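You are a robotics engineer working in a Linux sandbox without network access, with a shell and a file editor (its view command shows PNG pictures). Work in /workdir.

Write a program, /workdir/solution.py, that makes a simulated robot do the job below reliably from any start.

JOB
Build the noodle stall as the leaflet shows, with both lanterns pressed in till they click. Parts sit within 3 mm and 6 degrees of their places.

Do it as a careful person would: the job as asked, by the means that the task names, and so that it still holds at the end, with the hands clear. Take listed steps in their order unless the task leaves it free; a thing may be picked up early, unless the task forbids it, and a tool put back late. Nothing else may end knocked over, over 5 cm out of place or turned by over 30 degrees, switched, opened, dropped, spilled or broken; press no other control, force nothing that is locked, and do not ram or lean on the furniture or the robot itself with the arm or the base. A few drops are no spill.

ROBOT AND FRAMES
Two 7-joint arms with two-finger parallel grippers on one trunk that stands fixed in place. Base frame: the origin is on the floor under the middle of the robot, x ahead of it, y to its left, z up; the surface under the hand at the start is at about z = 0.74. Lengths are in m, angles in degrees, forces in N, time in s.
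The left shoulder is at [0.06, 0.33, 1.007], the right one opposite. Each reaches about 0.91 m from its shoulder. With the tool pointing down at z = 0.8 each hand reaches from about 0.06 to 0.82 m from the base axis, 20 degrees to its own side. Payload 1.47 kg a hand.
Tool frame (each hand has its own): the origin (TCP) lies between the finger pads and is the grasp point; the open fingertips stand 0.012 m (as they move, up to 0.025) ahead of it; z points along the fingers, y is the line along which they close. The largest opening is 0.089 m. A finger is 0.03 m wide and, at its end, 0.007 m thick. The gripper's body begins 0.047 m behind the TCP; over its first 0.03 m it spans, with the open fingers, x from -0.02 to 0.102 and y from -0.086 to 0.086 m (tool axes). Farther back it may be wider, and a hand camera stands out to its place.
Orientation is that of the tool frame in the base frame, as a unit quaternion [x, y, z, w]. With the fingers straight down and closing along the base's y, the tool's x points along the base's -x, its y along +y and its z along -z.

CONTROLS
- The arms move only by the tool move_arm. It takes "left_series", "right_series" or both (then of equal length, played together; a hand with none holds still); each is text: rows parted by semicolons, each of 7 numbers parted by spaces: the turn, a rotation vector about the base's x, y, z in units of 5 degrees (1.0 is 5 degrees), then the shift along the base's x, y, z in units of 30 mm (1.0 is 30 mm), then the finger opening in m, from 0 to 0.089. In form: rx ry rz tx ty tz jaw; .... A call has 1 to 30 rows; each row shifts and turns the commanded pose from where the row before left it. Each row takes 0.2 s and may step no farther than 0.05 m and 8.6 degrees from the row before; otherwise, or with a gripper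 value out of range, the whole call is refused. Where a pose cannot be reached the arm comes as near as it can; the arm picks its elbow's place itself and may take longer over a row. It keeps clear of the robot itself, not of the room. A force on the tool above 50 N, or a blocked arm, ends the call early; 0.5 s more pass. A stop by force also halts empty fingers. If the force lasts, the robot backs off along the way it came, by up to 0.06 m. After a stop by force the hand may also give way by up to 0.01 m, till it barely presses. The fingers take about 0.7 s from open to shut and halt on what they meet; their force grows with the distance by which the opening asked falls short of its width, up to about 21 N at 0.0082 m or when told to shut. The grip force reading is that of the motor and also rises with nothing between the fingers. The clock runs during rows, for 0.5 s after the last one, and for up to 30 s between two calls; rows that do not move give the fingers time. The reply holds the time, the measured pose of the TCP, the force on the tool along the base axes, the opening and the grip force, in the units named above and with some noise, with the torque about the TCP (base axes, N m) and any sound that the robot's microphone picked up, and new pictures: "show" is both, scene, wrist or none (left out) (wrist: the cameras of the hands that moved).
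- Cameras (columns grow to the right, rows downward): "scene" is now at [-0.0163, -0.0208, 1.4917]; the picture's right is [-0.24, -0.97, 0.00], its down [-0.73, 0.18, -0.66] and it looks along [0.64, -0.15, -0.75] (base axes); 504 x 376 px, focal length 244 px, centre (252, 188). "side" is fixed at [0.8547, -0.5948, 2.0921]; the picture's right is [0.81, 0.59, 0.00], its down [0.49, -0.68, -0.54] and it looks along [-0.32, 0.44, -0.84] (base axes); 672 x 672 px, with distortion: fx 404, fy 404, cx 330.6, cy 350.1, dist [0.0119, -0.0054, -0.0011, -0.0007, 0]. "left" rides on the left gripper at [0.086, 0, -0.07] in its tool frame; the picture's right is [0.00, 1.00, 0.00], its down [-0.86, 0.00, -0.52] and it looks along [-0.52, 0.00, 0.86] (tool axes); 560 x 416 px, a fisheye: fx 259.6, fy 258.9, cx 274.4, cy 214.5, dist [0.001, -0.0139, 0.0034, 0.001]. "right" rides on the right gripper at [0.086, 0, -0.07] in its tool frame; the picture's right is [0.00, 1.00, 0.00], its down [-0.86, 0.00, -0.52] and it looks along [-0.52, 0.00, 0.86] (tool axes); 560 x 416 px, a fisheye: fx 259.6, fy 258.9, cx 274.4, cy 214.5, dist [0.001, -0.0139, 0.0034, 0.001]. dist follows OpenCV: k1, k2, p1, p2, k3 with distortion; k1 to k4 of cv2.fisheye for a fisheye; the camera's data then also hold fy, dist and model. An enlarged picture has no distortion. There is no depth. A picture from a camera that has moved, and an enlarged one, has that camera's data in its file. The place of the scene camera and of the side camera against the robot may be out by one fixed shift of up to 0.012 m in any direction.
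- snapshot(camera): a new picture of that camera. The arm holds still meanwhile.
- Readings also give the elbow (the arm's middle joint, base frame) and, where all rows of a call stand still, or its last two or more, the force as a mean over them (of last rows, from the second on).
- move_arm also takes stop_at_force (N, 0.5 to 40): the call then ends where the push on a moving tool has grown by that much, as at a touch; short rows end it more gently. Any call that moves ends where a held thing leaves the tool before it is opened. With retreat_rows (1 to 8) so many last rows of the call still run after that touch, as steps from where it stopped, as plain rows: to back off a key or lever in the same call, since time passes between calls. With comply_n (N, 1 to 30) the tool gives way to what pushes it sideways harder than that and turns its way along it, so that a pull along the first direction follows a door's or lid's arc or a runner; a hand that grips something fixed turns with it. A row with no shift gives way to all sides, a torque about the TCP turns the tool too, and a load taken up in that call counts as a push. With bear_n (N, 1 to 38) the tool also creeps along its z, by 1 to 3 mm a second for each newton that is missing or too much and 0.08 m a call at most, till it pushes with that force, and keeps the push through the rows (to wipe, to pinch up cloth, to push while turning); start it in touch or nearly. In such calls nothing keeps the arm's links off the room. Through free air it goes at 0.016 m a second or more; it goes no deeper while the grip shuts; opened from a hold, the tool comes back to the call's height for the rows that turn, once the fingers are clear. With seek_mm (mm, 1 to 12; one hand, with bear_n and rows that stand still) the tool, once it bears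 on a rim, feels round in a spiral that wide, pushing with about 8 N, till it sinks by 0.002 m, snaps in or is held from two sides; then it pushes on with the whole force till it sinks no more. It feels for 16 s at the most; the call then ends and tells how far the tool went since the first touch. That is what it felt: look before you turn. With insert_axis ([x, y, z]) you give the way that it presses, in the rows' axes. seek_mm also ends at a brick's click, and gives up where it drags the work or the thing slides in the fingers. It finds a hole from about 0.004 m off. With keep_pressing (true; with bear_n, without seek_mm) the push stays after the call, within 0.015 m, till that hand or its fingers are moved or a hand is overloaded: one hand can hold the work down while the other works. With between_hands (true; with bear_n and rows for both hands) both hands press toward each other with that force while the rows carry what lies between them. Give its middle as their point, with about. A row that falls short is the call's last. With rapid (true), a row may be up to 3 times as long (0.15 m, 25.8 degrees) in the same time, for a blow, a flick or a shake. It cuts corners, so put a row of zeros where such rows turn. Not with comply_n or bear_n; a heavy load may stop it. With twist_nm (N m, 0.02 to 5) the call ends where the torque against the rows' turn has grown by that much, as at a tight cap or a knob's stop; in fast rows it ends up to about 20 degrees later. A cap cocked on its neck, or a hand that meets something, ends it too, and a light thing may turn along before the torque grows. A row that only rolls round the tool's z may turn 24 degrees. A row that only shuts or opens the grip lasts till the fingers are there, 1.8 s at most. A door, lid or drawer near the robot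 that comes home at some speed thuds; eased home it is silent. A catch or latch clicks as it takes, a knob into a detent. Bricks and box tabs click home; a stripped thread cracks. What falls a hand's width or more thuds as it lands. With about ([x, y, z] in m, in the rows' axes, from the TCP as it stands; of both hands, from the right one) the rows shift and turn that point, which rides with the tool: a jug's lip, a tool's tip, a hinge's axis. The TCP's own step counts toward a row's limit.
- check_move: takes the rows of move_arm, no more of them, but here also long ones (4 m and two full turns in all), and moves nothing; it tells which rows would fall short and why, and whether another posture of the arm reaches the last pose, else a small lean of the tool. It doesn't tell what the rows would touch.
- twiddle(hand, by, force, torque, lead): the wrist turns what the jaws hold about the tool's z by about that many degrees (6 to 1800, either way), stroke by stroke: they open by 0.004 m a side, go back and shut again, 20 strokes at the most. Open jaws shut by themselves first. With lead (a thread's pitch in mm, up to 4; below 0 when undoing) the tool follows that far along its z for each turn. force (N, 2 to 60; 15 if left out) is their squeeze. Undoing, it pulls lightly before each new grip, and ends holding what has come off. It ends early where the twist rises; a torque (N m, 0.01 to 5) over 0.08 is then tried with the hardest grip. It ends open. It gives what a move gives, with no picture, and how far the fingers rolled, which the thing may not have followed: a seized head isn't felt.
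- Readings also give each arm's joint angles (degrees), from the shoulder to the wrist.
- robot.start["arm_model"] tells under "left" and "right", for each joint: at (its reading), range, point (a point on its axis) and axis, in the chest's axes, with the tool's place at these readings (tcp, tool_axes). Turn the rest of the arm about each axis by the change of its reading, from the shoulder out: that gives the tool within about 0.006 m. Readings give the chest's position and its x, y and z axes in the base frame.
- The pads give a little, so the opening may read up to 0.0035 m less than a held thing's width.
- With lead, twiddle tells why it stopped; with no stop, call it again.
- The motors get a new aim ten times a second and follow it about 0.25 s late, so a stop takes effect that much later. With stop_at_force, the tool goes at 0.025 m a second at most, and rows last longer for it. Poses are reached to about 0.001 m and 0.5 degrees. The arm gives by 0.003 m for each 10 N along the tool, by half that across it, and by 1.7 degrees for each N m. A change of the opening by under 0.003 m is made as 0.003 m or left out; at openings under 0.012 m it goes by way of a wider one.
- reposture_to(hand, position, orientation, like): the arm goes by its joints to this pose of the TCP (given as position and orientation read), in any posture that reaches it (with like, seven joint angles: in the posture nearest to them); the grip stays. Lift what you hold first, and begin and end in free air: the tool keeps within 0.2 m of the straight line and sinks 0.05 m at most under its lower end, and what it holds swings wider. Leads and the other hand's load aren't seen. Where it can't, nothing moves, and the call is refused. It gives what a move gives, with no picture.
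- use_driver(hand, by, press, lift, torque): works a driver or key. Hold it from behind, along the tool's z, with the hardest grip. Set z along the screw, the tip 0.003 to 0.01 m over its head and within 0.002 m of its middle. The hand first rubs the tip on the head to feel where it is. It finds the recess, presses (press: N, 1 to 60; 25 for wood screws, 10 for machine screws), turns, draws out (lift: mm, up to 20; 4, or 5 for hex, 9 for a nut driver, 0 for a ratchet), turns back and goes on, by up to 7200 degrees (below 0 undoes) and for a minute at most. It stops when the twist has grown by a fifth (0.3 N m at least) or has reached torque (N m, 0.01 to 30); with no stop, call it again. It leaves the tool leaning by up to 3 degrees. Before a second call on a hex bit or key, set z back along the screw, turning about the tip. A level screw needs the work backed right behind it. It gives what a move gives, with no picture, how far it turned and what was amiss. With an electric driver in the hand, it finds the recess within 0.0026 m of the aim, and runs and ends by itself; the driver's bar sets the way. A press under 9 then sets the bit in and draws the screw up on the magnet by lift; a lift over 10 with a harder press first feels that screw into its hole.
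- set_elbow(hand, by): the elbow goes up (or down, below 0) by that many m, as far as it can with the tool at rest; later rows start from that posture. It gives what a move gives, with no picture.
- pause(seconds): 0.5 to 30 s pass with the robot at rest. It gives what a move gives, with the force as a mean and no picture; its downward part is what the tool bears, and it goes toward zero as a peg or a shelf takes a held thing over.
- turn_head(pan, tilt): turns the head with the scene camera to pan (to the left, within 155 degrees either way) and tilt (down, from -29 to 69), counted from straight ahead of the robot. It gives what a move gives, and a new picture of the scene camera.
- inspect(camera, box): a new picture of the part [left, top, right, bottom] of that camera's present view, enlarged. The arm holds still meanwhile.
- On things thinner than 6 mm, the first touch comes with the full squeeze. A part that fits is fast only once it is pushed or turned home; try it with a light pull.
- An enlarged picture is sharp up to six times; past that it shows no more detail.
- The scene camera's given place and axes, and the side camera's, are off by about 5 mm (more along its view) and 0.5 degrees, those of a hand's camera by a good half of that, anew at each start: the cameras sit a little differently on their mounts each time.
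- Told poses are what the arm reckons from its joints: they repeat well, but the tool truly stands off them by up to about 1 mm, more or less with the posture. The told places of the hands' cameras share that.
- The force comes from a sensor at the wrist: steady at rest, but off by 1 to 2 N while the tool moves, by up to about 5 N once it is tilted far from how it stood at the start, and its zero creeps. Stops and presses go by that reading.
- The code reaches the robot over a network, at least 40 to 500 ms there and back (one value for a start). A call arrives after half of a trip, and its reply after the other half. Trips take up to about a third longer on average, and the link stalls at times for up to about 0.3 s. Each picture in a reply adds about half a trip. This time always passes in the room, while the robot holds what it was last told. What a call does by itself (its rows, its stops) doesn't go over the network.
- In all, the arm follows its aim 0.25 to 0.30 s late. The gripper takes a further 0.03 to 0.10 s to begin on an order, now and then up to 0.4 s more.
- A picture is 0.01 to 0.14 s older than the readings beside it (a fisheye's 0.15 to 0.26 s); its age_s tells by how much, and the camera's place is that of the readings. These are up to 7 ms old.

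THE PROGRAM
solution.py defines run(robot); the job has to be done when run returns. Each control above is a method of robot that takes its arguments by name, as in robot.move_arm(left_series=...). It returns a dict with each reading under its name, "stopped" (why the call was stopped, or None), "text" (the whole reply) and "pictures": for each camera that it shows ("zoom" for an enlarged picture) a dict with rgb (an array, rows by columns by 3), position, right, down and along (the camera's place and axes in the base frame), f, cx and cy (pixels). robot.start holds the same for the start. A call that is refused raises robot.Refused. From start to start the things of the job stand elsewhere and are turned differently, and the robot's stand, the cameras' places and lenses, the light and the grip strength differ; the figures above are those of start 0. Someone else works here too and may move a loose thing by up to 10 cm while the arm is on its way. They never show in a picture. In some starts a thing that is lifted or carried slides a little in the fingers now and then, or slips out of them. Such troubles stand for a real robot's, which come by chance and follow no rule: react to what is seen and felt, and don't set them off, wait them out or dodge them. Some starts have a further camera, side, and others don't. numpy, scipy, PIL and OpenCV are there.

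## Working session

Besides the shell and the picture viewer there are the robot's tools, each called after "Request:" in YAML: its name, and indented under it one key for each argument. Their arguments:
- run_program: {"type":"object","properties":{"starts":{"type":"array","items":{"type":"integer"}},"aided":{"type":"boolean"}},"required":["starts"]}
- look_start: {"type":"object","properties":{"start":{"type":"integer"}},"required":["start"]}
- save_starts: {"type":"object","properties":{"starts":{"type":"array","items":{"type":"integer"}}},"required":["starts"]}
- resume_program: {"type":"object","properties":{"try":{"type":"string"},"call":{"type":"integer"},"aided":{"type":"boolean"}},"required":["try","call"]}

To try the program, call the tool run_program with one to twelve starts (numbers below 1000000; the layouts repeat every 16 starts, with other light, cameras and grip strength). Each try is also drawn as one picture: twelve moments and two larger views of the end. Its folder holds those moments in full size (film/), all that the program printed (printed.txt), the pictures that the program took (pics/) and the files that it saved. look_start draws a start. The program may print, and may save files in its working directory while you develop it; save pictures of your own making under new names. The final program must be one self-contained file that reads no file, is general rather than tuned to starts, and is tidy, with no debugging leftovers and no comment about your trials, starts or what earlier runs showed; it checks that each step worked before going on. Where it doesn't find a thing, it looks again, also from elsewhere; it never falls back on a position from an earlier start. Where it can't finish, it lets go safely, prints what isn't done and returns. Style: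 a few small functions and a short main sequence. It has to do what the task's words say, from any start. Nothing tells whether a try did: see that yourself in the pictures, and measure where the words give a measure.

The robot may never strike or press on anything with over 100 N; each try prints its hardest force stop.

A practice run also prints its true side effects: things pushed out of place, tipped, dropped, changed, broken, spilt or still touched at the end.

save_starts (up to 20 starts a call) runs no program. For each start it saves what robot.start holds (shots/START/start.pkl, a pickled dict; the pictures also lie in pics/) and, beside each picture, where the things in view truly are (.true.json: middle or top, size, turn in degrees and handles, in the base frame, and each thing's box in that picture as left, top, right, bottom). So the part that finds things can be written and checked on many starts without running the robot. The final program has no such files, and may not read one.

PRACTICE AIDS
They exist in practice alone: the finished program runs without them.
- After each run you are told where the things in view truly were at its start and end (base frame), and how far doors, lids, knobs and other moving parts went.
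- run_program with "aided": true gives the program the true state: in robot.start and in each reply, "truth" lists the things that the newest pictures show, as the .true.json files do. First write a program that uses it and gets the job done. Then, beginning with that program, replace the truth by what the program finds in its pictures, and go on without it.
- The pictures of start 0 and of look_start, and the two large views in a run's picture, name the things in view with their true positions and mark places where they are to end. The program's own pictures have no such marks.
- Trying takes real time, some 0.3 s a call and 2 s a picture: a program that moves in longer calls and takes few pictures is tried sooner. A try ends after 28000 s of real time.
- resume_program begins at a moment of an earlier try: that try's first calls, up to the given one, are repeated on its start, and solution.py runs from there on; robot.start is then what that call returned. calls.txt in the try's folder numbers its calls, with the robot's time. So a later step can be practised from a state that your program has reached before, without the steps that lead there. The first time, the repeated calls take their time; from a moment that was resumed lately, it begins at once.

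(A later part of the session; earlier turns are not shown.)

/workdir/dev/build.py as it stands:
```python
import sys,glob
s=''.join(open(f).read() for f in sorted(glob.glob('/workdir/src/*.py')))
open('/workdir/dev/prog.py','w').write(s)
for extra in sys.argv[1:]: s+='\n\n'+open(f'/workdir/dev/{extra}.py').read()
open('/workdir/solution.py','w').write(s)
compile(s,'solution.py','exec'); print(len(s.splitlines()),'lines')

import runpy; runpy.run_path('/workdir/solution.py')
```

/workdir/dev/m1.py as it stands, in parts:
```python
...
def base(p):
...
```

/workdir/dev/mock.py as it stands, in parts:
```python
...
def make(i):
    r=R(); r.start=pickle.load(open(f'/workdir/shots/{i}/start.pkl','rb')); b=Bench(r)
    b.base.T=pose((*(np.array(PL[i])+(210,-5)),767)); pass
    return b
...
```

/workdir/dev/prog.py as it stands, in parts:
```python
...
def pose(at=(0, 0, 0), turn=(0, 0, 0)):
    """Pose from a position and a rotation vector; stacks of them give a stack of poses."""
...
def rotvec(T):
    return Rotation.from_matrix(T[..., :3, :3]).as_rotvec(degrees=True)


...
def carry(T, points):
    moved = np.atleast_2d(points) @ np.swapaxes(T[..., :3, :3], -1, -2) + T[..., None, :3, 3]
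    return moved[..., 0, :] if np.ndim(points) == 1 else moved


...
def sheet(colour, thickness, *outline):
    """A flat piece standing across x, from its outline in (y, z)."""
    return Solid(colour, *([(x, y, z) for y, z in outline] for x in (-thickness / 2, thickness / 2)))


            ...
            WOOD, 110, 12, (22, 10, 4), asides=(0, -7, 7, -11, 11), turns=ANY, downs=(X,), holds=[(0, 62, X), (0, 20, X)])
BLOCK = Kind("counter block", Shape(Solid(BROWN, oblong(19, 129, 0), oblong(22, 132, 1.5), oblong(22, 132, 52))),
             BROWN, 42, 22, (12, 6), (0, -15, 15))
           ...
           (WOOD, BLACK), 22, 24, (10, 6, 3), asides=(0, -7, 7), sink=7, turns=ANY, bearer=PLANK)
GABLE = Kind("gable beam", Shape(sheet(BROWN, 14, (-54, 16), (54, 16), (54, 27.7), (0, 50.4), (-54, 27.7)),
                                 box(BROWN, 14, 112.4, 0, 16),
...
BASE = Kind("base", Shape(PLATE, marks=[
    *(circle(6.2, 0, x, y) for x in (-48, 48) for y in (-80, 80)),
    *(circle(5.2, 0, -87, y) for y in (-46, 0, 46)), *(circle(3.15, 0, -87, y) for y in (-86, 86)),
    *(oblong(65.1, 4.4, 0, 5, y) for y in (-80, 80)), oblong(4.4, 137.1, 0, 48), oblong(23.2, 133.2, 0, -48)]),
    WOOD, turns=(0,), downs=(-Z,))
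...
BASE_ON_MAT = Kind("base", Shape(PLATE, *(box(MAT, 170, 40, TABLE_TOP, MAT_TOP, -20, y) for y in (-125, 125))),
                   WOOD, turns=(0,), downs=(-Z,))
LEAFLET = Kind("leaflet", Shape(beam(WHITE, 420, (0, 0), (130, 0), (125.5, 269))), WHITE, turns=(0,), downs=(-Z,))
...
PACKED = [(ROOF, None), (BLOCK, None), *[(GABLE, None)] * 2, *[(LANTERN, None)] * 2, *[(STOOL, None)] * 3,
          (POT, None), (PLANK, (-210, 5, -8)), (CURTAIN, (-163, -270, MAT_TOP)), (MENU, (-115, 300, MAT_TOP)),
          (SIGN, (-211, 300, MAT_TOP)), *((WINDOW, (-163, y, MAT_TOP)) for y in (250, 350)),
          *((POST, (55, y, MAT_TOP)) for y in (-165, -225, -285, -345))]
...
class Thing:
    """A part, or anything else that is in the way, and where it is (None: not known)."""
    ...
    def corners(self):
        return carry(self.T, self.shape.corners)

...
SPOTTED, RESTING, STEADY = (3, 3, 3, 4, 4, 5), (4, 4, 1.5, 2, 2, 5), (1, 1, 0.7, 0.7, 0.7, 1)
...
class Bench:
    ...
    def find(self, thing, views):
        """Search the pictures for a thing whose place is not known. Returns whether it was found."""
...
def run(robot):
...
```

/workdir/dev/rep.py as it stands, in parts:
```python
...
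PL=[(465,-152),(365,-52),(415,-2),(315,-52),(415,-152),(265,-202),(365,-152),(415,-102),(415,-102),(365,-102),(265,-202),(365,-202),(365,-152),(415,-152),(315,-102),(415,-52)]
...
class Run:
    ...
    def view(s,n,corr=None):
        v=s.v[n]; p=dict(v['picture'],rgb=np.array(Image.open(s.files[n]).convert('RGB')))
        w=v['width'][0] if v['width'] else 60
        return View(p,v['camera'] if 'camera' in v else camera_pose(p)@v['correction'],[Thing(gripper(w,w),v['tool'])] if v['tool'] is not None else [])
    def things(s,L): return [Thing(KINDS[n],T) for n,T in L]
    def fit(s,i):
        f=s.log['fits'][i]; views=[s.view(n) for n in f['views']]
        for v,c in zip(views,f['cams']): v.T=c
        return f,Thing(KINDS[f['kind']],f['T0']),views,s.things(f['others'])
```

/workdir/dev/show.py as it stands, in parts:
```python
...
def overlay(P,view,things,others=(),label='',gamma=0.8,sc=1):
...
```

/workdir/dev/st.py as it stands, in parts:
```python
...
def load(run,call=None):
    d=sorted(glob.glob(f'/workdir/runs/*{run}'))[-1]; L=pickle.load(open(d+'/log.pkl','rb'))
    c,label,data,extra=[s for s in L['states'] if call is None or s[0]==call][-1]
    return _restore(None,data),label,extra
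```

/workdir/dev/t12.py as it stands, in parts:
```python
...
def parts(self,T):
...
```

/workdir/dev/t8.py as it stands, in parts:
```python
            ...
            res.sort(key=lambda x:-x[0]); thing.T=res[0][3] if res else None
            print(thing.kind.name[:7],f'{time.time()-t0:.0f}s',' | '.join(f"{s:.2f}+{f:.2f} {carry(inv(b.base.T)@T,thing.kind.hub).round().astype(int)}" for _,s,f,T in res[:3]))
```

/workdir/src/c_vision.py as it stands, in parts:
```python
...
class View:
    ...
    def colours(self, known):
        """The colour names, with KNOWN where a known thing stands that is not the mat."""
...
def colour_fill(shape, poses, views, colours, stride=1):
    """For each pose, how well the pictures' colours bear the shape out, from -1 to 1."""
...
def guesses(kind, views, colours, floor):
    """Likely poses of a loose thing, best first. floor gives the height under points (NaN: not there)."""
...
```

```bash
cd /workdir; cat runs/024_start18/debug.txt | cut -c1-220 | head -40; cat dev/rep.py dev/lg.py dev/resume.py dev/t21.py dev/t25.py dev/fits.py dev/show.py
```

```text
[16|6]       off by [-1.93 -0.73  1.64] [-49.7, -32.4, -5.2, 134.9, 15.9, 85.1, 66.0]
[16|7]   REFUSED check_move 56.27308 is not a number from -50 to 50
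[16|7]       no reach REFUSED 56.27308 is not a number from -50 to 50
[16|8]   REFUSED check_move 56.27308 is not a number from -50 to 50
[16|9]   REFUSED check_move 56.27308 is not a number from -50 to 50
[16|10]   REFUSED check_move 56.27308 is not a number from -50 to 50
[16|11]   REFUSED check_move 56.27308 is not a number from -50 to 50
[16|12]   REFUSED check_move 56.27308 is not a number from -50 to 50
[16|13]   REFUSED check_move 56.27308 is not a number from -50 to 50
[16|14]   REFUSED check_move 56.27308 is not a number from -50 to 50
[16|15]   REFUSED check_move 56.60642 is not a number from -50 to 50
[16|16]   REFUSED check_move 56.63664 is not a number from -50 to 50
[16|17]   REFUSED check_move 56.27308 is not a number from -50 to 50
[16|18]   REFUSED check_move 56.27308 is not a number from -50 to 50
[16|19]   REFUSED check_move 56.27308 is not a number from -50 to 50
[16|20]   REFUSED check_move 56.28253 is not a number from -50 to 50
[16|21]   REFUSED check_move 56.27308 is not a number from -50 to 50
[16|22]   REFUSED check_move 56.27308 is not a number from -50 to 50
[21|24]       untwist right [-48. -33.   3. 117.   2.  96. 135.] [-17. -35. -16. 117.  -9.  97. 148.]
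[21|25]   REFUSED check_move 54.54008 is not a number from -50 to 50
[21|25]       no reach REFUSED 54.54008 is not a number from -50 to 50
[21|26]   REFUSED check_move 54.54008 is not a number from -50 to 50
[21|27]   REFUSED check_move 54.54008 is not a number from -50 to 50
[21|28]   REFUSED check_move 54.54008 is not a number from -50 to 50
[21|29]   REFUSED check_move 54.54008 is not a number from -50 to 50
[21|30]   REFUSED check_move 54.54008 is not a number from -50 to 50
[21|31]   REFUSED check_move 54.54008 is not a number from -50 to 50
[21|32]   REFUSED check_move 54.54008 is not a number from -50 to 50
[21|33]   REFUSED check_move 54.87427 is not a number from -50 to 50
[21|34]   REFUSED check_move 54.90255 is not a number from -50 to 50
[21|35]   REFUSED check_move 54.54008 is not a number from -50 to 50
[21|36]   REFUSED check_move 54.54008 is not a number from -50 to 50
[21|37]   REFUSED check_move 54.54008 is not a number from -50 to 50
[21|38]   REFUSED check_move 54.54896 is not a number from -50 to 50
[21|39]   REFUSED check_move 54.54008 is not a number from -50 to 50
[21|40]   REFUSED check_move 54.54008 is not a number from -50 to 50
[21|40]   TROUBLE the right arm cannot get out of the way
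[21|40] end 17s real
import sys,glob,pickle,time,re; sys.path.insert(0,'/workdir/dev')
import prog as P; from prog import *; from show import *
from PIL import Image
np.set_printoptions(precision=2,suppress=True,linewidth=200)
PL=[(465,-152),(365,-52),(415,-2),(315,-52),(415,-152),(265,-202),(365,-152),(415,-102),(415,-102),(365,-102),(265,-202),(365,-202),(365,-152),(415,-152),(315,-102),(415,-52)]
KINDS={k.name:k for k in vars(P).values() if isinstance(k,Kind)}; KINDS['base']=BASE
class R: pass
class Run:
    def __init__(s,name):
        s.dir=sorted(glob.glob(f'/workdir/runs/*{name}'))[-1]; s.log=pickle.load(open(s.dir+'/log.pkl','rb')); s.start=int(s.dir.split('start')[-1])
        s.files=sorted(glob.glob(s.dir+'/pics/*zoom.png'),key=lambda f:int(re.findall(r'(\d+)_zoom',f)[0])); s.v={v['picture']['n']:v for v in s.log['views']}; s.files=s.files[len(s.files)-len(s.v):]
        s.true=pose((*(np.array(PL[s.start%16])+(210.2,-4.7)),767))
    def view(s,n,corr=None):
        v=s.v[n]; p=dict(v['picture'],rgb=np.array(Image.open(s.files[n]).convert('RGB')))
        w=v['width'][0] if v['width'] else 60
        return View(p,v['camera'] if 'camera' in v else camera_pose(p)@v['correction'],[Thing(gripper(w,w),v['tool'])] if v['tool'] is not None else [])
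    def things(s,L): return [Thing(KINDS[n],T) for n,T in L]
    def fit(s,i):
        f=s.log['fits'][i]; views=[s.view(n) for n in f['views']]
        for v,c in zip(views,f['cams']): v.T=c
        return f,Thing(KINDS[f['kind']],f['T0']),views,s.things(f['others'])
# lg.py RUN...: the notable lines of the debug logs
import sys,glob,re
for name in sys.argv[1:]:
  for d in sorted(glob.glob(f'/workdir/runs/*{name}*')):
    print('==',d.split('/')[-1]); step=''; n=0; out=[]
    for l in open(d+'/debug.txt'):
        l=l.rstrip()
        if 'STEP' in l: step=l.split('STEP ')[1].split(' [')[0]; n=0; sk=0
        if 'lower' in l and re.search(r'lower [\d.]+ F6',l) and 'tilt' in l: n+=1
        if 'DONE' in l:
            f=[float(x) for x in re.findall(r'-?\d+\.?\d*(?:e-?\d+)?',l.split('foot')[1])]
            if n>2 or max(map(abs,f[:3]))>1.6 or max(map(abs,f[3:]))>2.5: print('  ',l[:110],f'lowers {n}')
        elif any(k in l for k in ('TROUBLE','DEADEND','REFUSED','follow failed','] end ')) and 'lower' not in l and 'hit' not in l or 'heard' in l and 'snap' not in l: print('  ',l[:150],'<'+step+'>')
    print(open(d+'/printed.txt').read()[-500:] if 'Traceback' in open(d+'/printed.txt').read() or 'Error' in open(d+'/printed.txt').read() else '',end='')
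# usage: resume.py RUN CALL [script]: builds solution.py to go on from the state marked at that call
import sys,glob,pickle,base64,subprocess
d=sorted(glob.glob(f'/workdir/runs/*{sys.argv[1]}'))[-1]; L=pickle.load(open(d+'/log.pkl','rb'))
c,label,data,extra=[s for s in L['states'] if s[0]==int(sys.argv[2])][-1]
body=open(f'/workdir/dev/{sys.argv[3]}.py').read() if len(sys.argv)>3 else '''
def _go(b, label, extra):
    if label == 'insert':
        part = b.busy.load; goal = min((b.base.T @ g for k, g in STEPS if k is part.kind), key=lambda g: norm(g[:3, 3] - extra[0][:3, 3])); insert(b, b.busy, Thing(part.kind, extra[0]).aligned(goal)); let_go(b, b.busy); part.goal = goal
    build(b)
'''
open('/workdir/dev/_r.py','w').write(body+f"\ndef _resumed(robot):\n    _go(_restore(robot, base64.b64decode({base64.b64encode(data)!r})), {label!r}, pickle.loads(base64.b64decode({base64.b64encode(pickle.dumps(extra))!r})))\n")
subprocess.run(['python3','/workdir/dev/build.py','debug','_r'],check=True); print(d.split('/')[-1],c,label)
from rep import *
import mock
r=Run('024_start21'); f=r.log['finds'][2]; views=[r.view(n) for n in f['views']]
others=r.things(f['others']); b=mock.make(5); b.base.T=[t for t in others if t.kind is BASE][0].T; b.leaflet.T=[t for t in others if t.kind is LEAFLET][0].T
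colours=[v.colours(others) for v in views]; B=inv(b.base.T)
g=Ground(others,740)
for T in guesses(GABLE,views,colours,b.floor)[:10]:
    t=Thing(GABLE,T); f0=colour_fill(t.shape,T[None],views,colours)[0]; ov=np.mean(g.overlap(carry(T,t.shape.skin)[:,None],2)>5); s=fit(t,views,others,SPOTTED)
    print((B@T)[:3,3].round(),(B@T)[:3,1].round(2),(B@T)[:3,2].round(1),f'{f0:.2f} ov {ov:.2f} fit {s:.2f}',colour_fill(t.shape,t.T[None],views,colours),(B@t.T)[:3,3].round())
t=Thing(GABLE,b.base.T@pose((-60,-225,-18))); print('true',colour_fill(t.shape,t.T[None],views,colours),fit(t,views,others,SPOTTED))
pal=np.array([(230,190,90),(120,60,20),(40,80,220),(230,20,20),(0,160,160),(0,0,0),(255,255,255),(90,110,90),(200,170,150),(255,0,255)],np.uint8)
ims=[Image.fromarray(pal[colours[i]]) for i in (0,3)]
ims+=[overlay(P,r.view(n),[Thing(STOOL,r.log['fits'][52]['T'])],[],str(n),gamma=0.7) for n in (50,51)]
sheet([np.array(i) for i in ims],2,sc=0.8)
from rep import *
r=Run('024_start22'); F=r.log['fits']; ims=[]
E=[t for t in r.things(r.log['end']) if t.kind is LANTERN]
def crop(v,t,label):
    c=v.project(t.hub); k=v.f/norm(t.hub-v.T[:3,3]); s=11/k
    im=overlay(P,v,[t],[t],gamma=0.6,sc=min(s,5)); s=min(s,5)
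    x,y=(c*s).astype(int); im=np.pad(im,((200,200),(200,200),(0,0)))[y:y+400,x+40:x+360].copy(); cv2.putText(im,label,(4,14),0,.5,(255,0,255)); return im
for i in (576,680,730):
    f,t,views,others=r.fit(i)
    for v in (views[0],views[2],views[3]):
        for L in E[:2]:
            if v.shows(v.project(L.hub),15) and len(ims)<15:
                t=Thing(LANTERN,L.T); fit(t,[v],[],(1,1,.5,.5,.5,0)); ims.append(crop(v,t,f'{i}'))
sheet(ims,5)
# fits.py RUN cols i j k ...: overlays of the last view of these fits (append v for all views, z for a crop on the part)
from rep import *
r=Run(sys.argv[1]); ims=[]
for a in sys.argv[3:]:
    f,t,views,others=r.fit(int(re.sub(r'\D','',a))); t.T=f['T']
    for v in (views if 'v' in a else views[-1:]):
        im=overlay(P,v,[t]+[o for o in others if o.kind is BASE and 'b' in a],others+[t],f"{a} {f['kind']} {f['r']:.2f}",gamma=0.6)
        ims.append(im)
sheet(ims,int(sys.argv[2]),sc=float(__import__('os').environ.get('SC',1)))
import numpy as np,cv2
from PIL import Image
LUT=np.array([(230,170,60),(120,60,30),(40,90,255),(255,0,0),(0,200,180),(0,0,0),(255,255,255),(70,110,80),(200,190,160),(255,0,255)],np.uint8)
def sheet(ims,cols,out='/workdir/v.png',sc=1):
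    h=max(i.shape[0] for i in ims); w=max(i.shape[1] for i in ims)
    W=np.zeros((h*((len(ims)+cols-1)//cols),w*cols,3),np.uint8)
    for k,i in enumerate(ims): W[k//cols*h:k//cols*h+i.shape[0],k%cols*w:k%cols*w+i.shape[1]]=i
    if sc!=1: W=cv2.resize(W,None,fx=sc,fy=sc,interpolation=cv2.INTER_AREA)
    Image.fromarray(W).save(out)
def overlay(P,view,things,others=(),label='',gamma=0.8,sc=1):
    im=(255*(view.rgb/255)**gamma).astype(np.uint8)
    if sc!=1: im=cv2.resize(im,None,fx=sc,fy=sc,interpolation=cv2.INTER_CUBIC)
    for t in things:
        if t.T is None: continue
        pts,_=P.visible_edges(t,view,[o for o in others if o is not t])
        for u in (view.project(pts)+.5)*sc-.5: im[int(round(u[1])),int(round(u[0]))]=(0,255,255); im[int(round(u[1]))+1,int(round(u[0]))]=(0,255,255)
    cv2.putText(im,label,(4,14),0,.5,(255,0,255))
    return im
```

```bash
cd /workdir/dev; python3 - <<'E'
from rep import *
r=Run('024_start18')
print([(n,T[:3,3],rotvec(T)) for n,T in r.log['end']])
v=r.view(0)
poses=guesses(BASE_ON_MAT,[v],[v.colours([])],lambda p: 740 if p is None else np.where(norm(p[:,:2],axis=1)<1000,740,np.nan))
for T in poses:
    t=Thing(BASE,T); s=fit(t,[v],[],(8,8,5,0,0,4)); print(T[:3,3],rotvec(T)[2],colour_fill(BASE_ON_MAT.shape,T[None],[v],[v.colours([])]),s,t.T[:3,3],rotvec(t.T)[2])
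B=[T for n,T in r.log['end'] if n=='base'][0]
sheet([overlay(P,v,[Thing(BASE,B)],[]),LUT[v.colours([])]],2)
E
```

```text
[('shoulder', array([  60.1, -329.9, 1006.9]), array([0., 0., 0.])), ('shoulder', array([  60.1,  330.1, 1006.9]), array([0., 0., 0.])), ('bench', array([616.09,  -7.76, 768.27]), array([ 0.  ,  0.  , -5.23])), ('base', array([616.09,  -7.76, 768.27]), array([ 0.  ,  0.  , -5.23]))]
[613.64 -10.26 767.  ] -11.554961587621632 [0.71] 0.8396226415094339 [616.11  -7.64 768.26] -5.170930029734691
[ 260.  -166.6  767. ] -0.041757663132943705 [0.6] 0.6000000000000001 [ 256.16 -179.46  767.54] -1.4764450541989984
[600.   -24.76 767.  ] -79.15363658266958 [0.57] 0.6324786324786323 [599.42 -19.81 767.32] -79.08118611141738
[ 252.8  -205.93  767.  ] -73.41063249905925 [0.55] 0.46043165467625896 [ 250.94 -212.29  767.35] -74.53379936866388
[ 276.36 -186.09  767.  ] -75.76566804049168 [0.55] 0.4637681159420291 [ 272.8  -188.88  766.95] -75.63897439845505
[ 246.52 -192.61  767.  ] -40.880412158694526 [0.53] 0.45736434108527135 [ 246.7  -197.78  767.61] -41.61545643743318
[599.22  48.54 767.  ] 22.72030419095394 [0.53] 0.5042735042735041 [597.37  47.01 766.63] 21.212832897296536
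[592.33  20.25 767.  ] 71.85018081071246 [0.48] 0.5213675213675213 [595.73  21.98 768.19] 73.44691560266972
[ 199.89 -123.76  767.  ] 95.8053343894898 [0.48] 0.39860139860139865 [ 220.91 -131.9   771.29] 92.06199434794813
[ 196.83 -195.09  767.  ] -114.52299310779607 [0.47] 0.34883720930232565 [ 202.36 -202.88  768.6 ] -114.58716672389055
[ 271.6  -109.67  767.  ] -26.864784357629944 [0.45] 0.4307692307692308 [ 275.39 -113.89  768.37] -27.31598033705462
[324.38  51.44 767.  ] -37.313863028456375 [0.28] 0.4420289855072464 [325.75  51.23 767.28] -36.19977500209888
```

View /workdir/v.png

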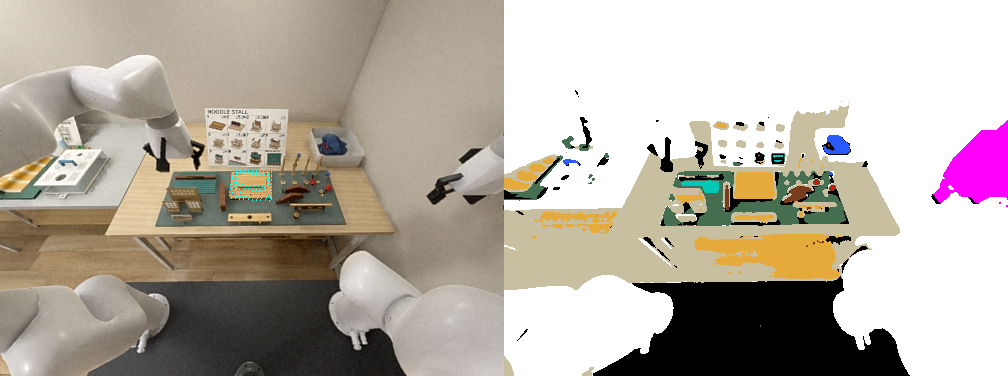

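```bash
cd /workdir/dev; ls ../shots | tr '\n' ' '; python3 - <<'E'
from rep import *
for s in sorted(map(int,__import__('os').listdir('/workdir/shots'))):
    d=pickle.load(open(f'/workdir/shots/{s}/start.pkl','rb'))
    B=np.array(PL[s%16])+(210.2,-4.7)
    print(s,s%16,'R',(np.array(d['right_position'])*1000).round(),'rel y',round(d['right_position'][1]*1000-B[1]),'elbow',(np.array(d['right_elbow'])*1000).round(),'L',(np.array(d['left_position'])*1000).round(), np.round(d['right_orientation'],2))
E
```

```text
0 1 10 11 12 13 14 15 2 3 4 5 6 7 8 9 0 0 R [ 382. -260. 1077.] rel y -104 elbow [  45. -508. 1245.] L [ 376.  112. 1088.] [-0.  1.  0.  0.]
1 1 R [ 556. -343. 1012.] rel y -287 elbow [ 150. -477. 1250.] L [ 443.  134. 1014.] [0. 1. 0. 0.]
2 2 R [ 416. -203. 1016.] rel y -196 elbow [  77. -462. 1273.] L [ 420.  194. 1055.] [-0.  1.  0. -0.]
3 3 R [ 401. -230. 1038.] rel y -174 elbow [  62. -488. 1259.] L [ 388.   56. 1059.] [0. 1. 0. 0.]
4 4 R [ 489. -326.  997.] rel y -169 elbow [  82. -454. 1277.] L [448. 117. 997.] [-0.  1.  0.  0.]
5 5 R [ 432. -473. 1053.] rel y -266 elbow [  70. -246. 1292.] L [ 462.   32. 1003.] [-0.  1.  0.  0.]
6 6 R [ 280. -665. 1022.] rel y -508 elbow [  27. -323. 1303.] L [ 390.   32. 1056.] [0. 1. 0. 0.]
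7 7 R [ 443. -286. 1027.] rel y -180 elbow [  49. -451. 1279.] L [ 446.  124. 1002.] [0. 1. 0. 0.]
8 8 R [ 394. -242. 1064.] rel y -136 elbow [  55. -493. 1256.] L [ 379.   99. 1076.] [-0.  1. -0.  0.]
9 9 R [ 221. -576. 1073.] rel y -469 elbow [ -17. -224. 1274.] L [460.  48. 989.] [0. 1. 0. 0.]
10 10 R [ 429. -476. 1061.] rel y -269 elbow [  61. -259. 1296.] L [ 496.   -6. 1026.] [0. 1. 0. 0.]
11 11 R [ 249. -683. 1051.] rel y -476 elbow [  57. -302. 1303.] L [ 463.    4. 1036.] [0. 1. 0. 0.]
12 12 R [ 283. -662.  997.] rel y -506 elbow [  89. -287. 1300.] L [ 391.   34. 1059.] [-0.  1.  0.  0.]
13 13 R [ 375. -270. 1089.] rel y -113 elbow [  40. -513. 1241.] L [ 500.   29. 1057.] [-0.  1.  0.  0.]
14 14 R [ 364. -286. 1099.] rel y -179 elbow [  -4. -478. 1257.] L [ 458.   70. 1014.] [0. 1. 0. 0.]
15 15 R [ 521. -236.  992.] rel y -180 elbow [ 142. -430. 1275.] L [436. 155. 995.] [0. 1. 0. 0.]
```

```bash
cd /workdir/dev; ls ../runs | tr '\n' ' '; ls ../runs/024_start21; cat mock.py; python3 - <<'E'
import json,glob
f=sorted(glob.glob('/workdir/shots/5/**/*.true.json',recursive=True)); print(f)
d=json.load(open(f[0])); print(str(d)[:900])
E
```

```text
002_start15 003_start15 004_start5 005_start5 006_start15 007_start5 008_start5 009_start0 009_start12 009_start2 009_start5 010_start12 010_start2 011_start3 012_start0 012_start12 012_start3 012_start7 013_start15 014_start15 015_start15 016_start15 016_start5 017_start15 018_start15 019_start15 020_start15 021_start15 022_start15 023_start16 023_start17 023_start18 023_start19 024_start18 024_start20 024_start21 024_start22 calls.txt
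debug.txt
film
film.png
log.pkl
pics
printed.txt
solution.py
# kinematic stand-in for the robot, for checking the planners without pictures
import sys,time,pickle; sys.path.insert(0,'/workdir/dev')
import prog as P; from prog import *
np.set_printoptions(precision=1,suppress=True,linewidth=200)
PL=[(465,-152),(365,-52),(415,-2),(315,-52),(415,-152),(265,-202),(365,-152),(415,-102),(415,-102),(365,-102),(265,-202),(365,-202),(365,-152),(415,-152),(315,-102),(415,-52)]
class R: pass
def follow(s,path,**k):
    r=np.unwrap(s.posture(np.array([s.T,*path]))[1],period=360); s.roll=r[-1]+360*round((s.roll-r[0])/360); s.T=s.aim=path[-1]; s.rows=getattr(s,'rows',0)+len(path); s.top=max(p[2,3] for p in path)
    if s.load: s.load.T=s.T@s.hold
    return True
Arm.follow=follow; Arm.lift_elbow=lambda s:None; Arm.look=lambda s,*a:None
def make(i):
    r=R(); r.start=pickle.load(open(f'/workdir/shots/{i}/start.pkl','rb')); b=Bench(r)
    b.base.T=pose((*(np.array(PL[i])+(210,-5)),767)); pass
    return b
if __name__=='__main__':
  for i in (0,2,5,12):
    b=make(i); t=time.time(); [b.park(a) for a in list(b.arms)]; print(i,[(a.side,a.T[:3,3],round(a.roll)) for a in b.arms])
    for arm in list(b.arms):
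        for sl,ro,a in [(30, -125, 0.5), (20, -60, -0.5), (25, 0, 0.5), (48, 60, 0), (30, 125, -0.5)]:
            b.look_at(carry(b.base.T,-20*X),135,240,sl,ro,a,[arm],[b.base]); print('  ',arm.side,arm.T[:3,3]-b.base.T[:3,3],round(angle(arm.T[:3,2],-Z)),round(arm.roll),round(arm.top-767),arm.rows,round(time.time()-t,1))
    for x,y in [(-150, -170), (-150, -420), (80, -420), (80, -170), (40, 100), (20, 320), (-150, 320), (-150, 70)]:
        b.look_at(carry(b.base.T,(x,y,20)),200,300); arm=b.busy;  print('  s',arm.side,arm.T[:3,3]-b.base.T[:3,3],round(angle(arm.T[:3,2],-Z)),round(arm.roll),end=';')
    print()
['/workdir/shots/5/pics/000_left.true.json', '/workdir/shots/5/pics/000_right.true.json', '/workdir/shots/5/pics/000_scene.true.json', '/workdir/shots/5/pics/000_side.true.json']
{'time_s': 0.0, 'things': [{'name': 'stall post', 'centre': [0.53, -0.372, 0.817], 'size': [0.012, 0.012, 0.136], 'yaw': -90.0, 'tilt': 0, 'foot_top_z': [0.749, 0.885], 'box': [8, 198, 55, 246]}, {'name': 'stall post', 'centre': [0.53, -0.432, 0.817], 'size': [0.012, 0.012, 0.136], 'yaw': -90.0, 'tilt': 0, 'foot_top_z': [0.749, 0.885], 'box': [-6, 199, 37, 244]}, {'name': 'stall post', 'centre': [0.53, -0.492, 0.817], 'size': [0.012, 0.012, 0.136], 'yaw': -90.0, 'tilt': 0, 'foot_top_z': [0.749, 0.885], 'box': [-16, 200, 23, 243]}, {'name': 'stall post', 'centre': [0.53, -0.552, 0.817], 'size': [0.012, 0.012, 0.136], 'yaw': -90.0, 'tilt': 0, 'foot_top_z': [0.749, 0.885], 'box': [-16, 201, 10, 231]}, {'name': 'peg stool', 'centre': [0.489, -0.373, 0.77], 'size': [0.024, 0.024, 0.042], 'yaw': -19.0, 'tilt': 0, 'foot_top_z': [0.749, 0.791], 'box': [30, 176, 50, 195]}, {'name': 'peg stool', '
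```

```bash
cd /workdir/dev; python3 build.py >/dev/null; cat > sv.py <<'E'
# sv.py RUN...: redo the survey's finds offline and compare with the truth
from rep import *
import mock,json
def truth(lay):
    L={}
    for f in glob.glob(f'/workdir/shots/{lay}/pics/*.true.json'):
        for t in json.load(open(f))['things']: L[(t['name'],*t['centre'])]=t
    return list(L.values())
NAMES={'stool':'stool','counter block':'block','gable beam':'gable','pot':'pot'}
def survey(name,show=False):
    r=Run(name); f=r.log['finds'][0]; views=[r.view(n) for n in f['views']]
    others=r.things(f['others']); b=mock.make(r.start%16); b.base.T=[t for t in others if t.kind is BASE][0].T; b.leaflet.T=([t.T for t in others if t.kind is LEAFLET]+[None])[0]
    for part,(_,rack) in zip(b.parts,PACKED): part.T=rack and b.base.T@pose(rack)
    TR=truth(r.start%16); out=[]; t0=time.time()
    for part in b.parts:
        if part.T is None:
            ok=b.find(part,views); k=part.kind
            if not ok: out.append(f'{k.name}: MISSING'); continue
            mid=carry(part.T,(k.shape.corners.min(0)+k.shape.corners.max(0))/2)
            d=min([norm(mid-np.array(t['centre'])*1000) for t in TR if NAMES.get(k.name,'?') in t['name']],default=-1)
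            s=fit(Thing(k,part.T),views,b.things(part),STEADY); c=colour_fill(k.shape,part.T[None],views,[v.colours(b.things(part)) for v in views])[0]
            out.append(f"{k.name[:5]} {s:.2f}/{c:.2f}"+(f" OFF{d:.0f}" if d>6 else ''))
    print(name,f'{time.time()-t0:.0f}s',', '.join(out),flush=True); return r,b,views
if __name__=='__main__':
    for n in sys.argv[1:]: survey(n)
E
(python3 sv.py 012_start0 012_start12 012_start3 012_start7 013_start15 016_start5 > /tmp/a.txt 2>&1 &  python3 sv.py 023_start16 023_start17 023_start19 024_start20 024_start21 024_start22 > /tmp/b.txt 2>&1; wait); cat /tmp/a.txt /tmp/b.txt
```

```text
Still running in the background as job /tmp/bash_jobs.1000/0b1f7988ff5b (pid 6215).
```

```bash
cat /tmp/a.txt /tmp/b.txt; top -bn1 | head -12; env | grep -i -E 'omp|blas|thread'
```

```text
012_start0 103s roof 0.91/0.39, count 0.92/0.81, gable 0.83/0.80, gable 0.82/0.78, lante 0.82/0.60, lante 0.74/0.66, stool 0.82/0.72, stool 0.82/0.57, stool 0.86/0.35, pot 0.82/0.50
012_start12 117s roof 0.96/0.72, count 0.96/0.66, gable 0.79/0.70, gable 0.71/0.75, lante 0.72/0.60, lante 0.79/0.44, stool 0.82/0.67, stool 0.80/0.64, stool 0.82/0.53, pot 0.79/0.51
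012_start3 117s roof 0.82/0.71, count 0.77/0.60, gable 0.65/0.73, gable 0.61/0.75, lante 0.67/0.74, lante 0.64/0.63, stool 0.83/0.59, stool 0.72/0.59, stool 0.73/0.50, pot 0.83/0.58
012_start7 109s roof 0.88/0.63, count 0.96/0.53, gable 0.81/0.73, gable 0.71/0.73, lante 0.76/0.66, lante 0.74/0.70, stool 0.80/0.62, stool 0.67/0.56, stool 0.86/0.26, pot 0.85/0.47
013_start15 107s roof 0.92/0.70, count 0.92/0.73, gable 0.78/0.80, gable 0.77/0.80, lante 0.83/0.67, lante 0.73/0.70, stool 0.93/0.56, stool 0.78/0.66, stool 0.82/0.63, pot 0.92/0.53
023_start16 110s roof 0.88/0.33, count 0.86/0.60, gable 0.80/0.83, gable 0.77/0.76, lante 0.78/0.65, lante 0.72/0.70, stool 0.75/0.65, stool 0.70/0.63, stool 0.84/0.52, pot 0.85/0.47
023_start17 117s roof 0.91/0.75, count 0.98/0.64, gable 0.82/0.71, gable 0.80/0.60, lante 0.72/0.68, lante 0.73/0.57, stool 0.90/0.67, stool 0.85/0.63, stool 0.88/0.58, pot 0.95/0.60
023_start19 116s roof 0.85/0.69, count 0.96/0.78, gable 0.78/0.78, gable 0.77/0.77, lante 0.74/0.76, lante 0.72/0.68, stool 0.86/0.69, stool 0.87/0.59, stool 0.84/0.59, pot 0.86/0.57
024_start20 116s roof 0.92/0.65, count 0.87/0.63, gable 0.80/0.69, gable 0.80/0.68, lante 0.76/0.72, lante 0.73/0.74, stool 0.92/0.60, stool 0.83/0.65, stool 0.82/0.48, pot 0.92/0.56
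024_start21 111s roof 0.84/0.69, count 0.90/0.55, gable beam: MISSING, gable beam: MISSING, lante 0.70/0.67, lante 0.70/0.62, stool 0.84/0.69, stool 0.83/0.52, stool 0.74/0.58, pot 0.83/0.54
top - 04:39:09 up  5:54,  0 users,  load average: 2.36, 2.09, 1.29
Tasks: 85 total, 3 running, 82 sleep, 0 d-sleep, 0 stopped, 0 zombie
%Cpu(s): 97.7 us,  2.3 sy,  0.0 ni,  0.0 id,  0.0 wa,  0.0 hi,  0.0 si,  0.0 st 
MiB Mem :   3984.7 total,   3052.7 free,    723.7 used,    442.4 buff/cache     
MiB Swap:      0.0 total,      0.0 free,      0.0 used.   3261.0 avail Mem 

  PID USER      PR  NI    VIRT    RES    SHR S  %CPU  %MEM     TIME+ COMMAND
 6222 agent     20   0  693844 232936  52556 R  96.7   5.7   9:38.86 python3.13
 6223 agent     20   0  748584 287092  52536 R  96.7   7.0   9:36.22 python3.13
  677 root      20   0       0      0      0 I   4.8   0.0   1:28.27 kdamond.0
 6249 agent     20   0    8484   5576   3316 R   4.8   0.1   0:00.01 top
    1 root      10 -10   66728  13976   9996 S   0.0   0.3   1:20.68 process_a+
```

```bash
cd /workdir/dev; kill -- -$(cat /tmp/bash_jobs.1000/0b1f7988ff5b/pid) 2>/dev/null; cat > t26.py <<'E'
from rep import *
import mock,cProfile,pstats
r=Run('024_start21'); f=r.log['finds'][2]; views=[r.view(n) for n in f['views']]
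others=r.things(f['others']); b=mock.make(5); b.base.T=[t for t in others if t.kind is BASE][0].T; b.leaflet.T=[t for t in others if t.kind is LEAFLET][0].T
for part,(_,rack) in zip(b.parts,PACKED): part.T=rack and b.base.T@pose(rack)
print([v.size for v in views])
cProfile.run('b.find(b.parts[2],views); b.find(b.parts[6],views)','/tmp/p')
pstats.Stats('/tmp/p').sort_stats('cumtime').print_stats(22)
sheet([overlay(P,views[i],[],[],str(i)) for i in (0,1,2,3)],2)
E
python3 t26.py | cut -c1-140 | grep -v '^$'
```

```text
[array([560, 560]), array([560, 560]), array([560, 560]), array([560, 560]), array([560, 560]), array([560, 560]), array([560, 560]), array(
Sun Dec 27 04:39:48 2026    /tmp/p
         3868762 function calls in 28.352 seconds
   Ordered by: cumulative time
   List reduced from 242 to 22 due to restriction <22>
   ncalls  tottime  percall  cumtime  percall filename:lineno(function)
        1    0.000    0.000   28.352   28.352 {built-in method builtins.exec}
        1    0.003    0.003   28.352   28.352 <string>:1(<module>)
        2    0.001    0.001   28.350   14.175 /workdir/dev/prog.py:1175(find)
        2    0.069    0.035   18.809    9.404 /workdir/dev/prog.py:552(guesses)
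      195    2.878    0.015   18.420    0.094 /workdir/dev/prog.py:531(colour_fill)
       20    0.076    0.004    6.655    0.333 /workdir/dev/prog.py:478(fit)
    94616    6.303    0.000    6.303    0.000 {method 'reduce' of 'numpy.ufunc' objects}
     6041    2.556    0.000    5.091    0.001 /workdir/dev/prog.py:381(project)
      480    0.073    0.000    4.989    0.010 /workdir/dev/prog.py:440(visible_edges)
      480    0.478    0.001    4.569    0.010 /workdir/dev/prog.py:427(hidden)
    11640    0.973    0.000    3.638    0.000 /workdir/dev/prog.py:39(unit)
     8410    0.732    0.000    2.929    0.000 /workdir/dev/prog.py:35(dot)
    27417    2.656    0.000    2.894    0.000 /workdir/dev/prog.py:70(carry)
     2040    0.932    0.000    2.533    0.001 /workdir/dev/prog.py:385(shows)
       16    0.206    0.013    2.475    0.155 /workdir/dev/prog.py:405(colours)
     8530    0.030    0.000    2.203    0.000 {method 'sum' of 'numpy.ndarray' objects}
     2040    0.014    0.000    1.600    0.001 {method 'all' of 'numpy.ndarray' objects}
```

View /workdir/v.png

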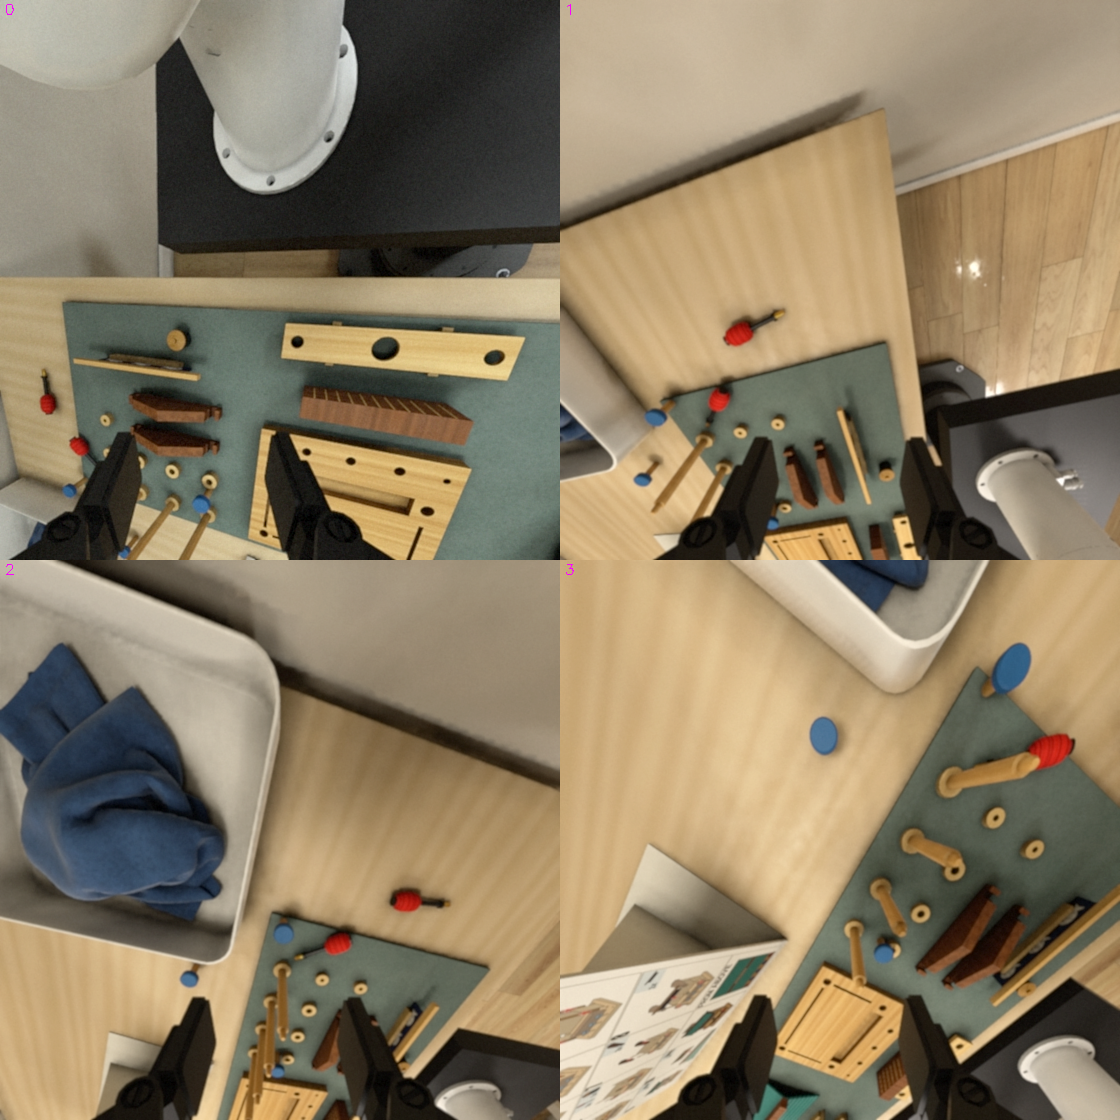

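```bash
cd /workdir/dev; python3 t21.py
```

```text
[ -83. -226.  -18.] [0.5 0.9 0. ] [-0. -0.  1.] 0.64 ov 0.00 fit 0.41 [0.6] [ -85. -225.  -14.]
[ -62. -246.  -18.] [0.1 1.  0. ] [-0. -0.  1.] 0.56 ov 0.00 fit 0.37 [0.6] [ -63. -244.  -17.]
[ -78. -230.  -18.] [-0.5  0.9 -0. ] [-0. -0.  1.] 0.56 ov 0.00 fit 0.36 [0.5] [ -80. -228.  -19.]
[-104. -213.  -11.] [0.7 0.7 0. ] [ 0.7 -0.7  0. ] 0.55 ov 0.00 fit 0.39 [0.5] [-103. -211.  -12.]
[-106. -211.  -11.] [0.7 0.7 0. ] [ 0.7 -0.7  0. ] 0.55 ov 0.00 fit 0.36 [0.5] [-109. -209.  -10.]
[-107. -209.  -11.] [0.8 0.6 0. ] [ 0.6 -0.8  0. ] 0.55 ov 0.01 fit 0.36 [0.5] [-110. -206.  -11.]
[ -96. -218.  -11.] [0.5 0.9 0. ] [ 0.9 -0.5  0. ] 0.53 ov 0.00 fit 0.42 [0.5] [ -97. -216.  -11.]
[ -79. -239.  -11.] [-0.5 -0.9 -0. ] [-0.9  0.5 -0. ] 0.51 ov 0.00 fit 0.39 [0.5] [ -75. -239.  -11.]
[ -75. -233.  -11.] [-0.5 -0.8 -0. ] [-0.9  0.5 -0. ] 0.50 ov 0.00 fit 0.36 [0.5] [ -75. -233.  -10.]
[-105. -227.  -18.] [0.8 0.6 0. ] [-0. -0.  1.] 0.49 ov 0.05 fit 0.35 [0.4] [-107. -221.  -17.]
true [0.7] 0.6726164686547041
```

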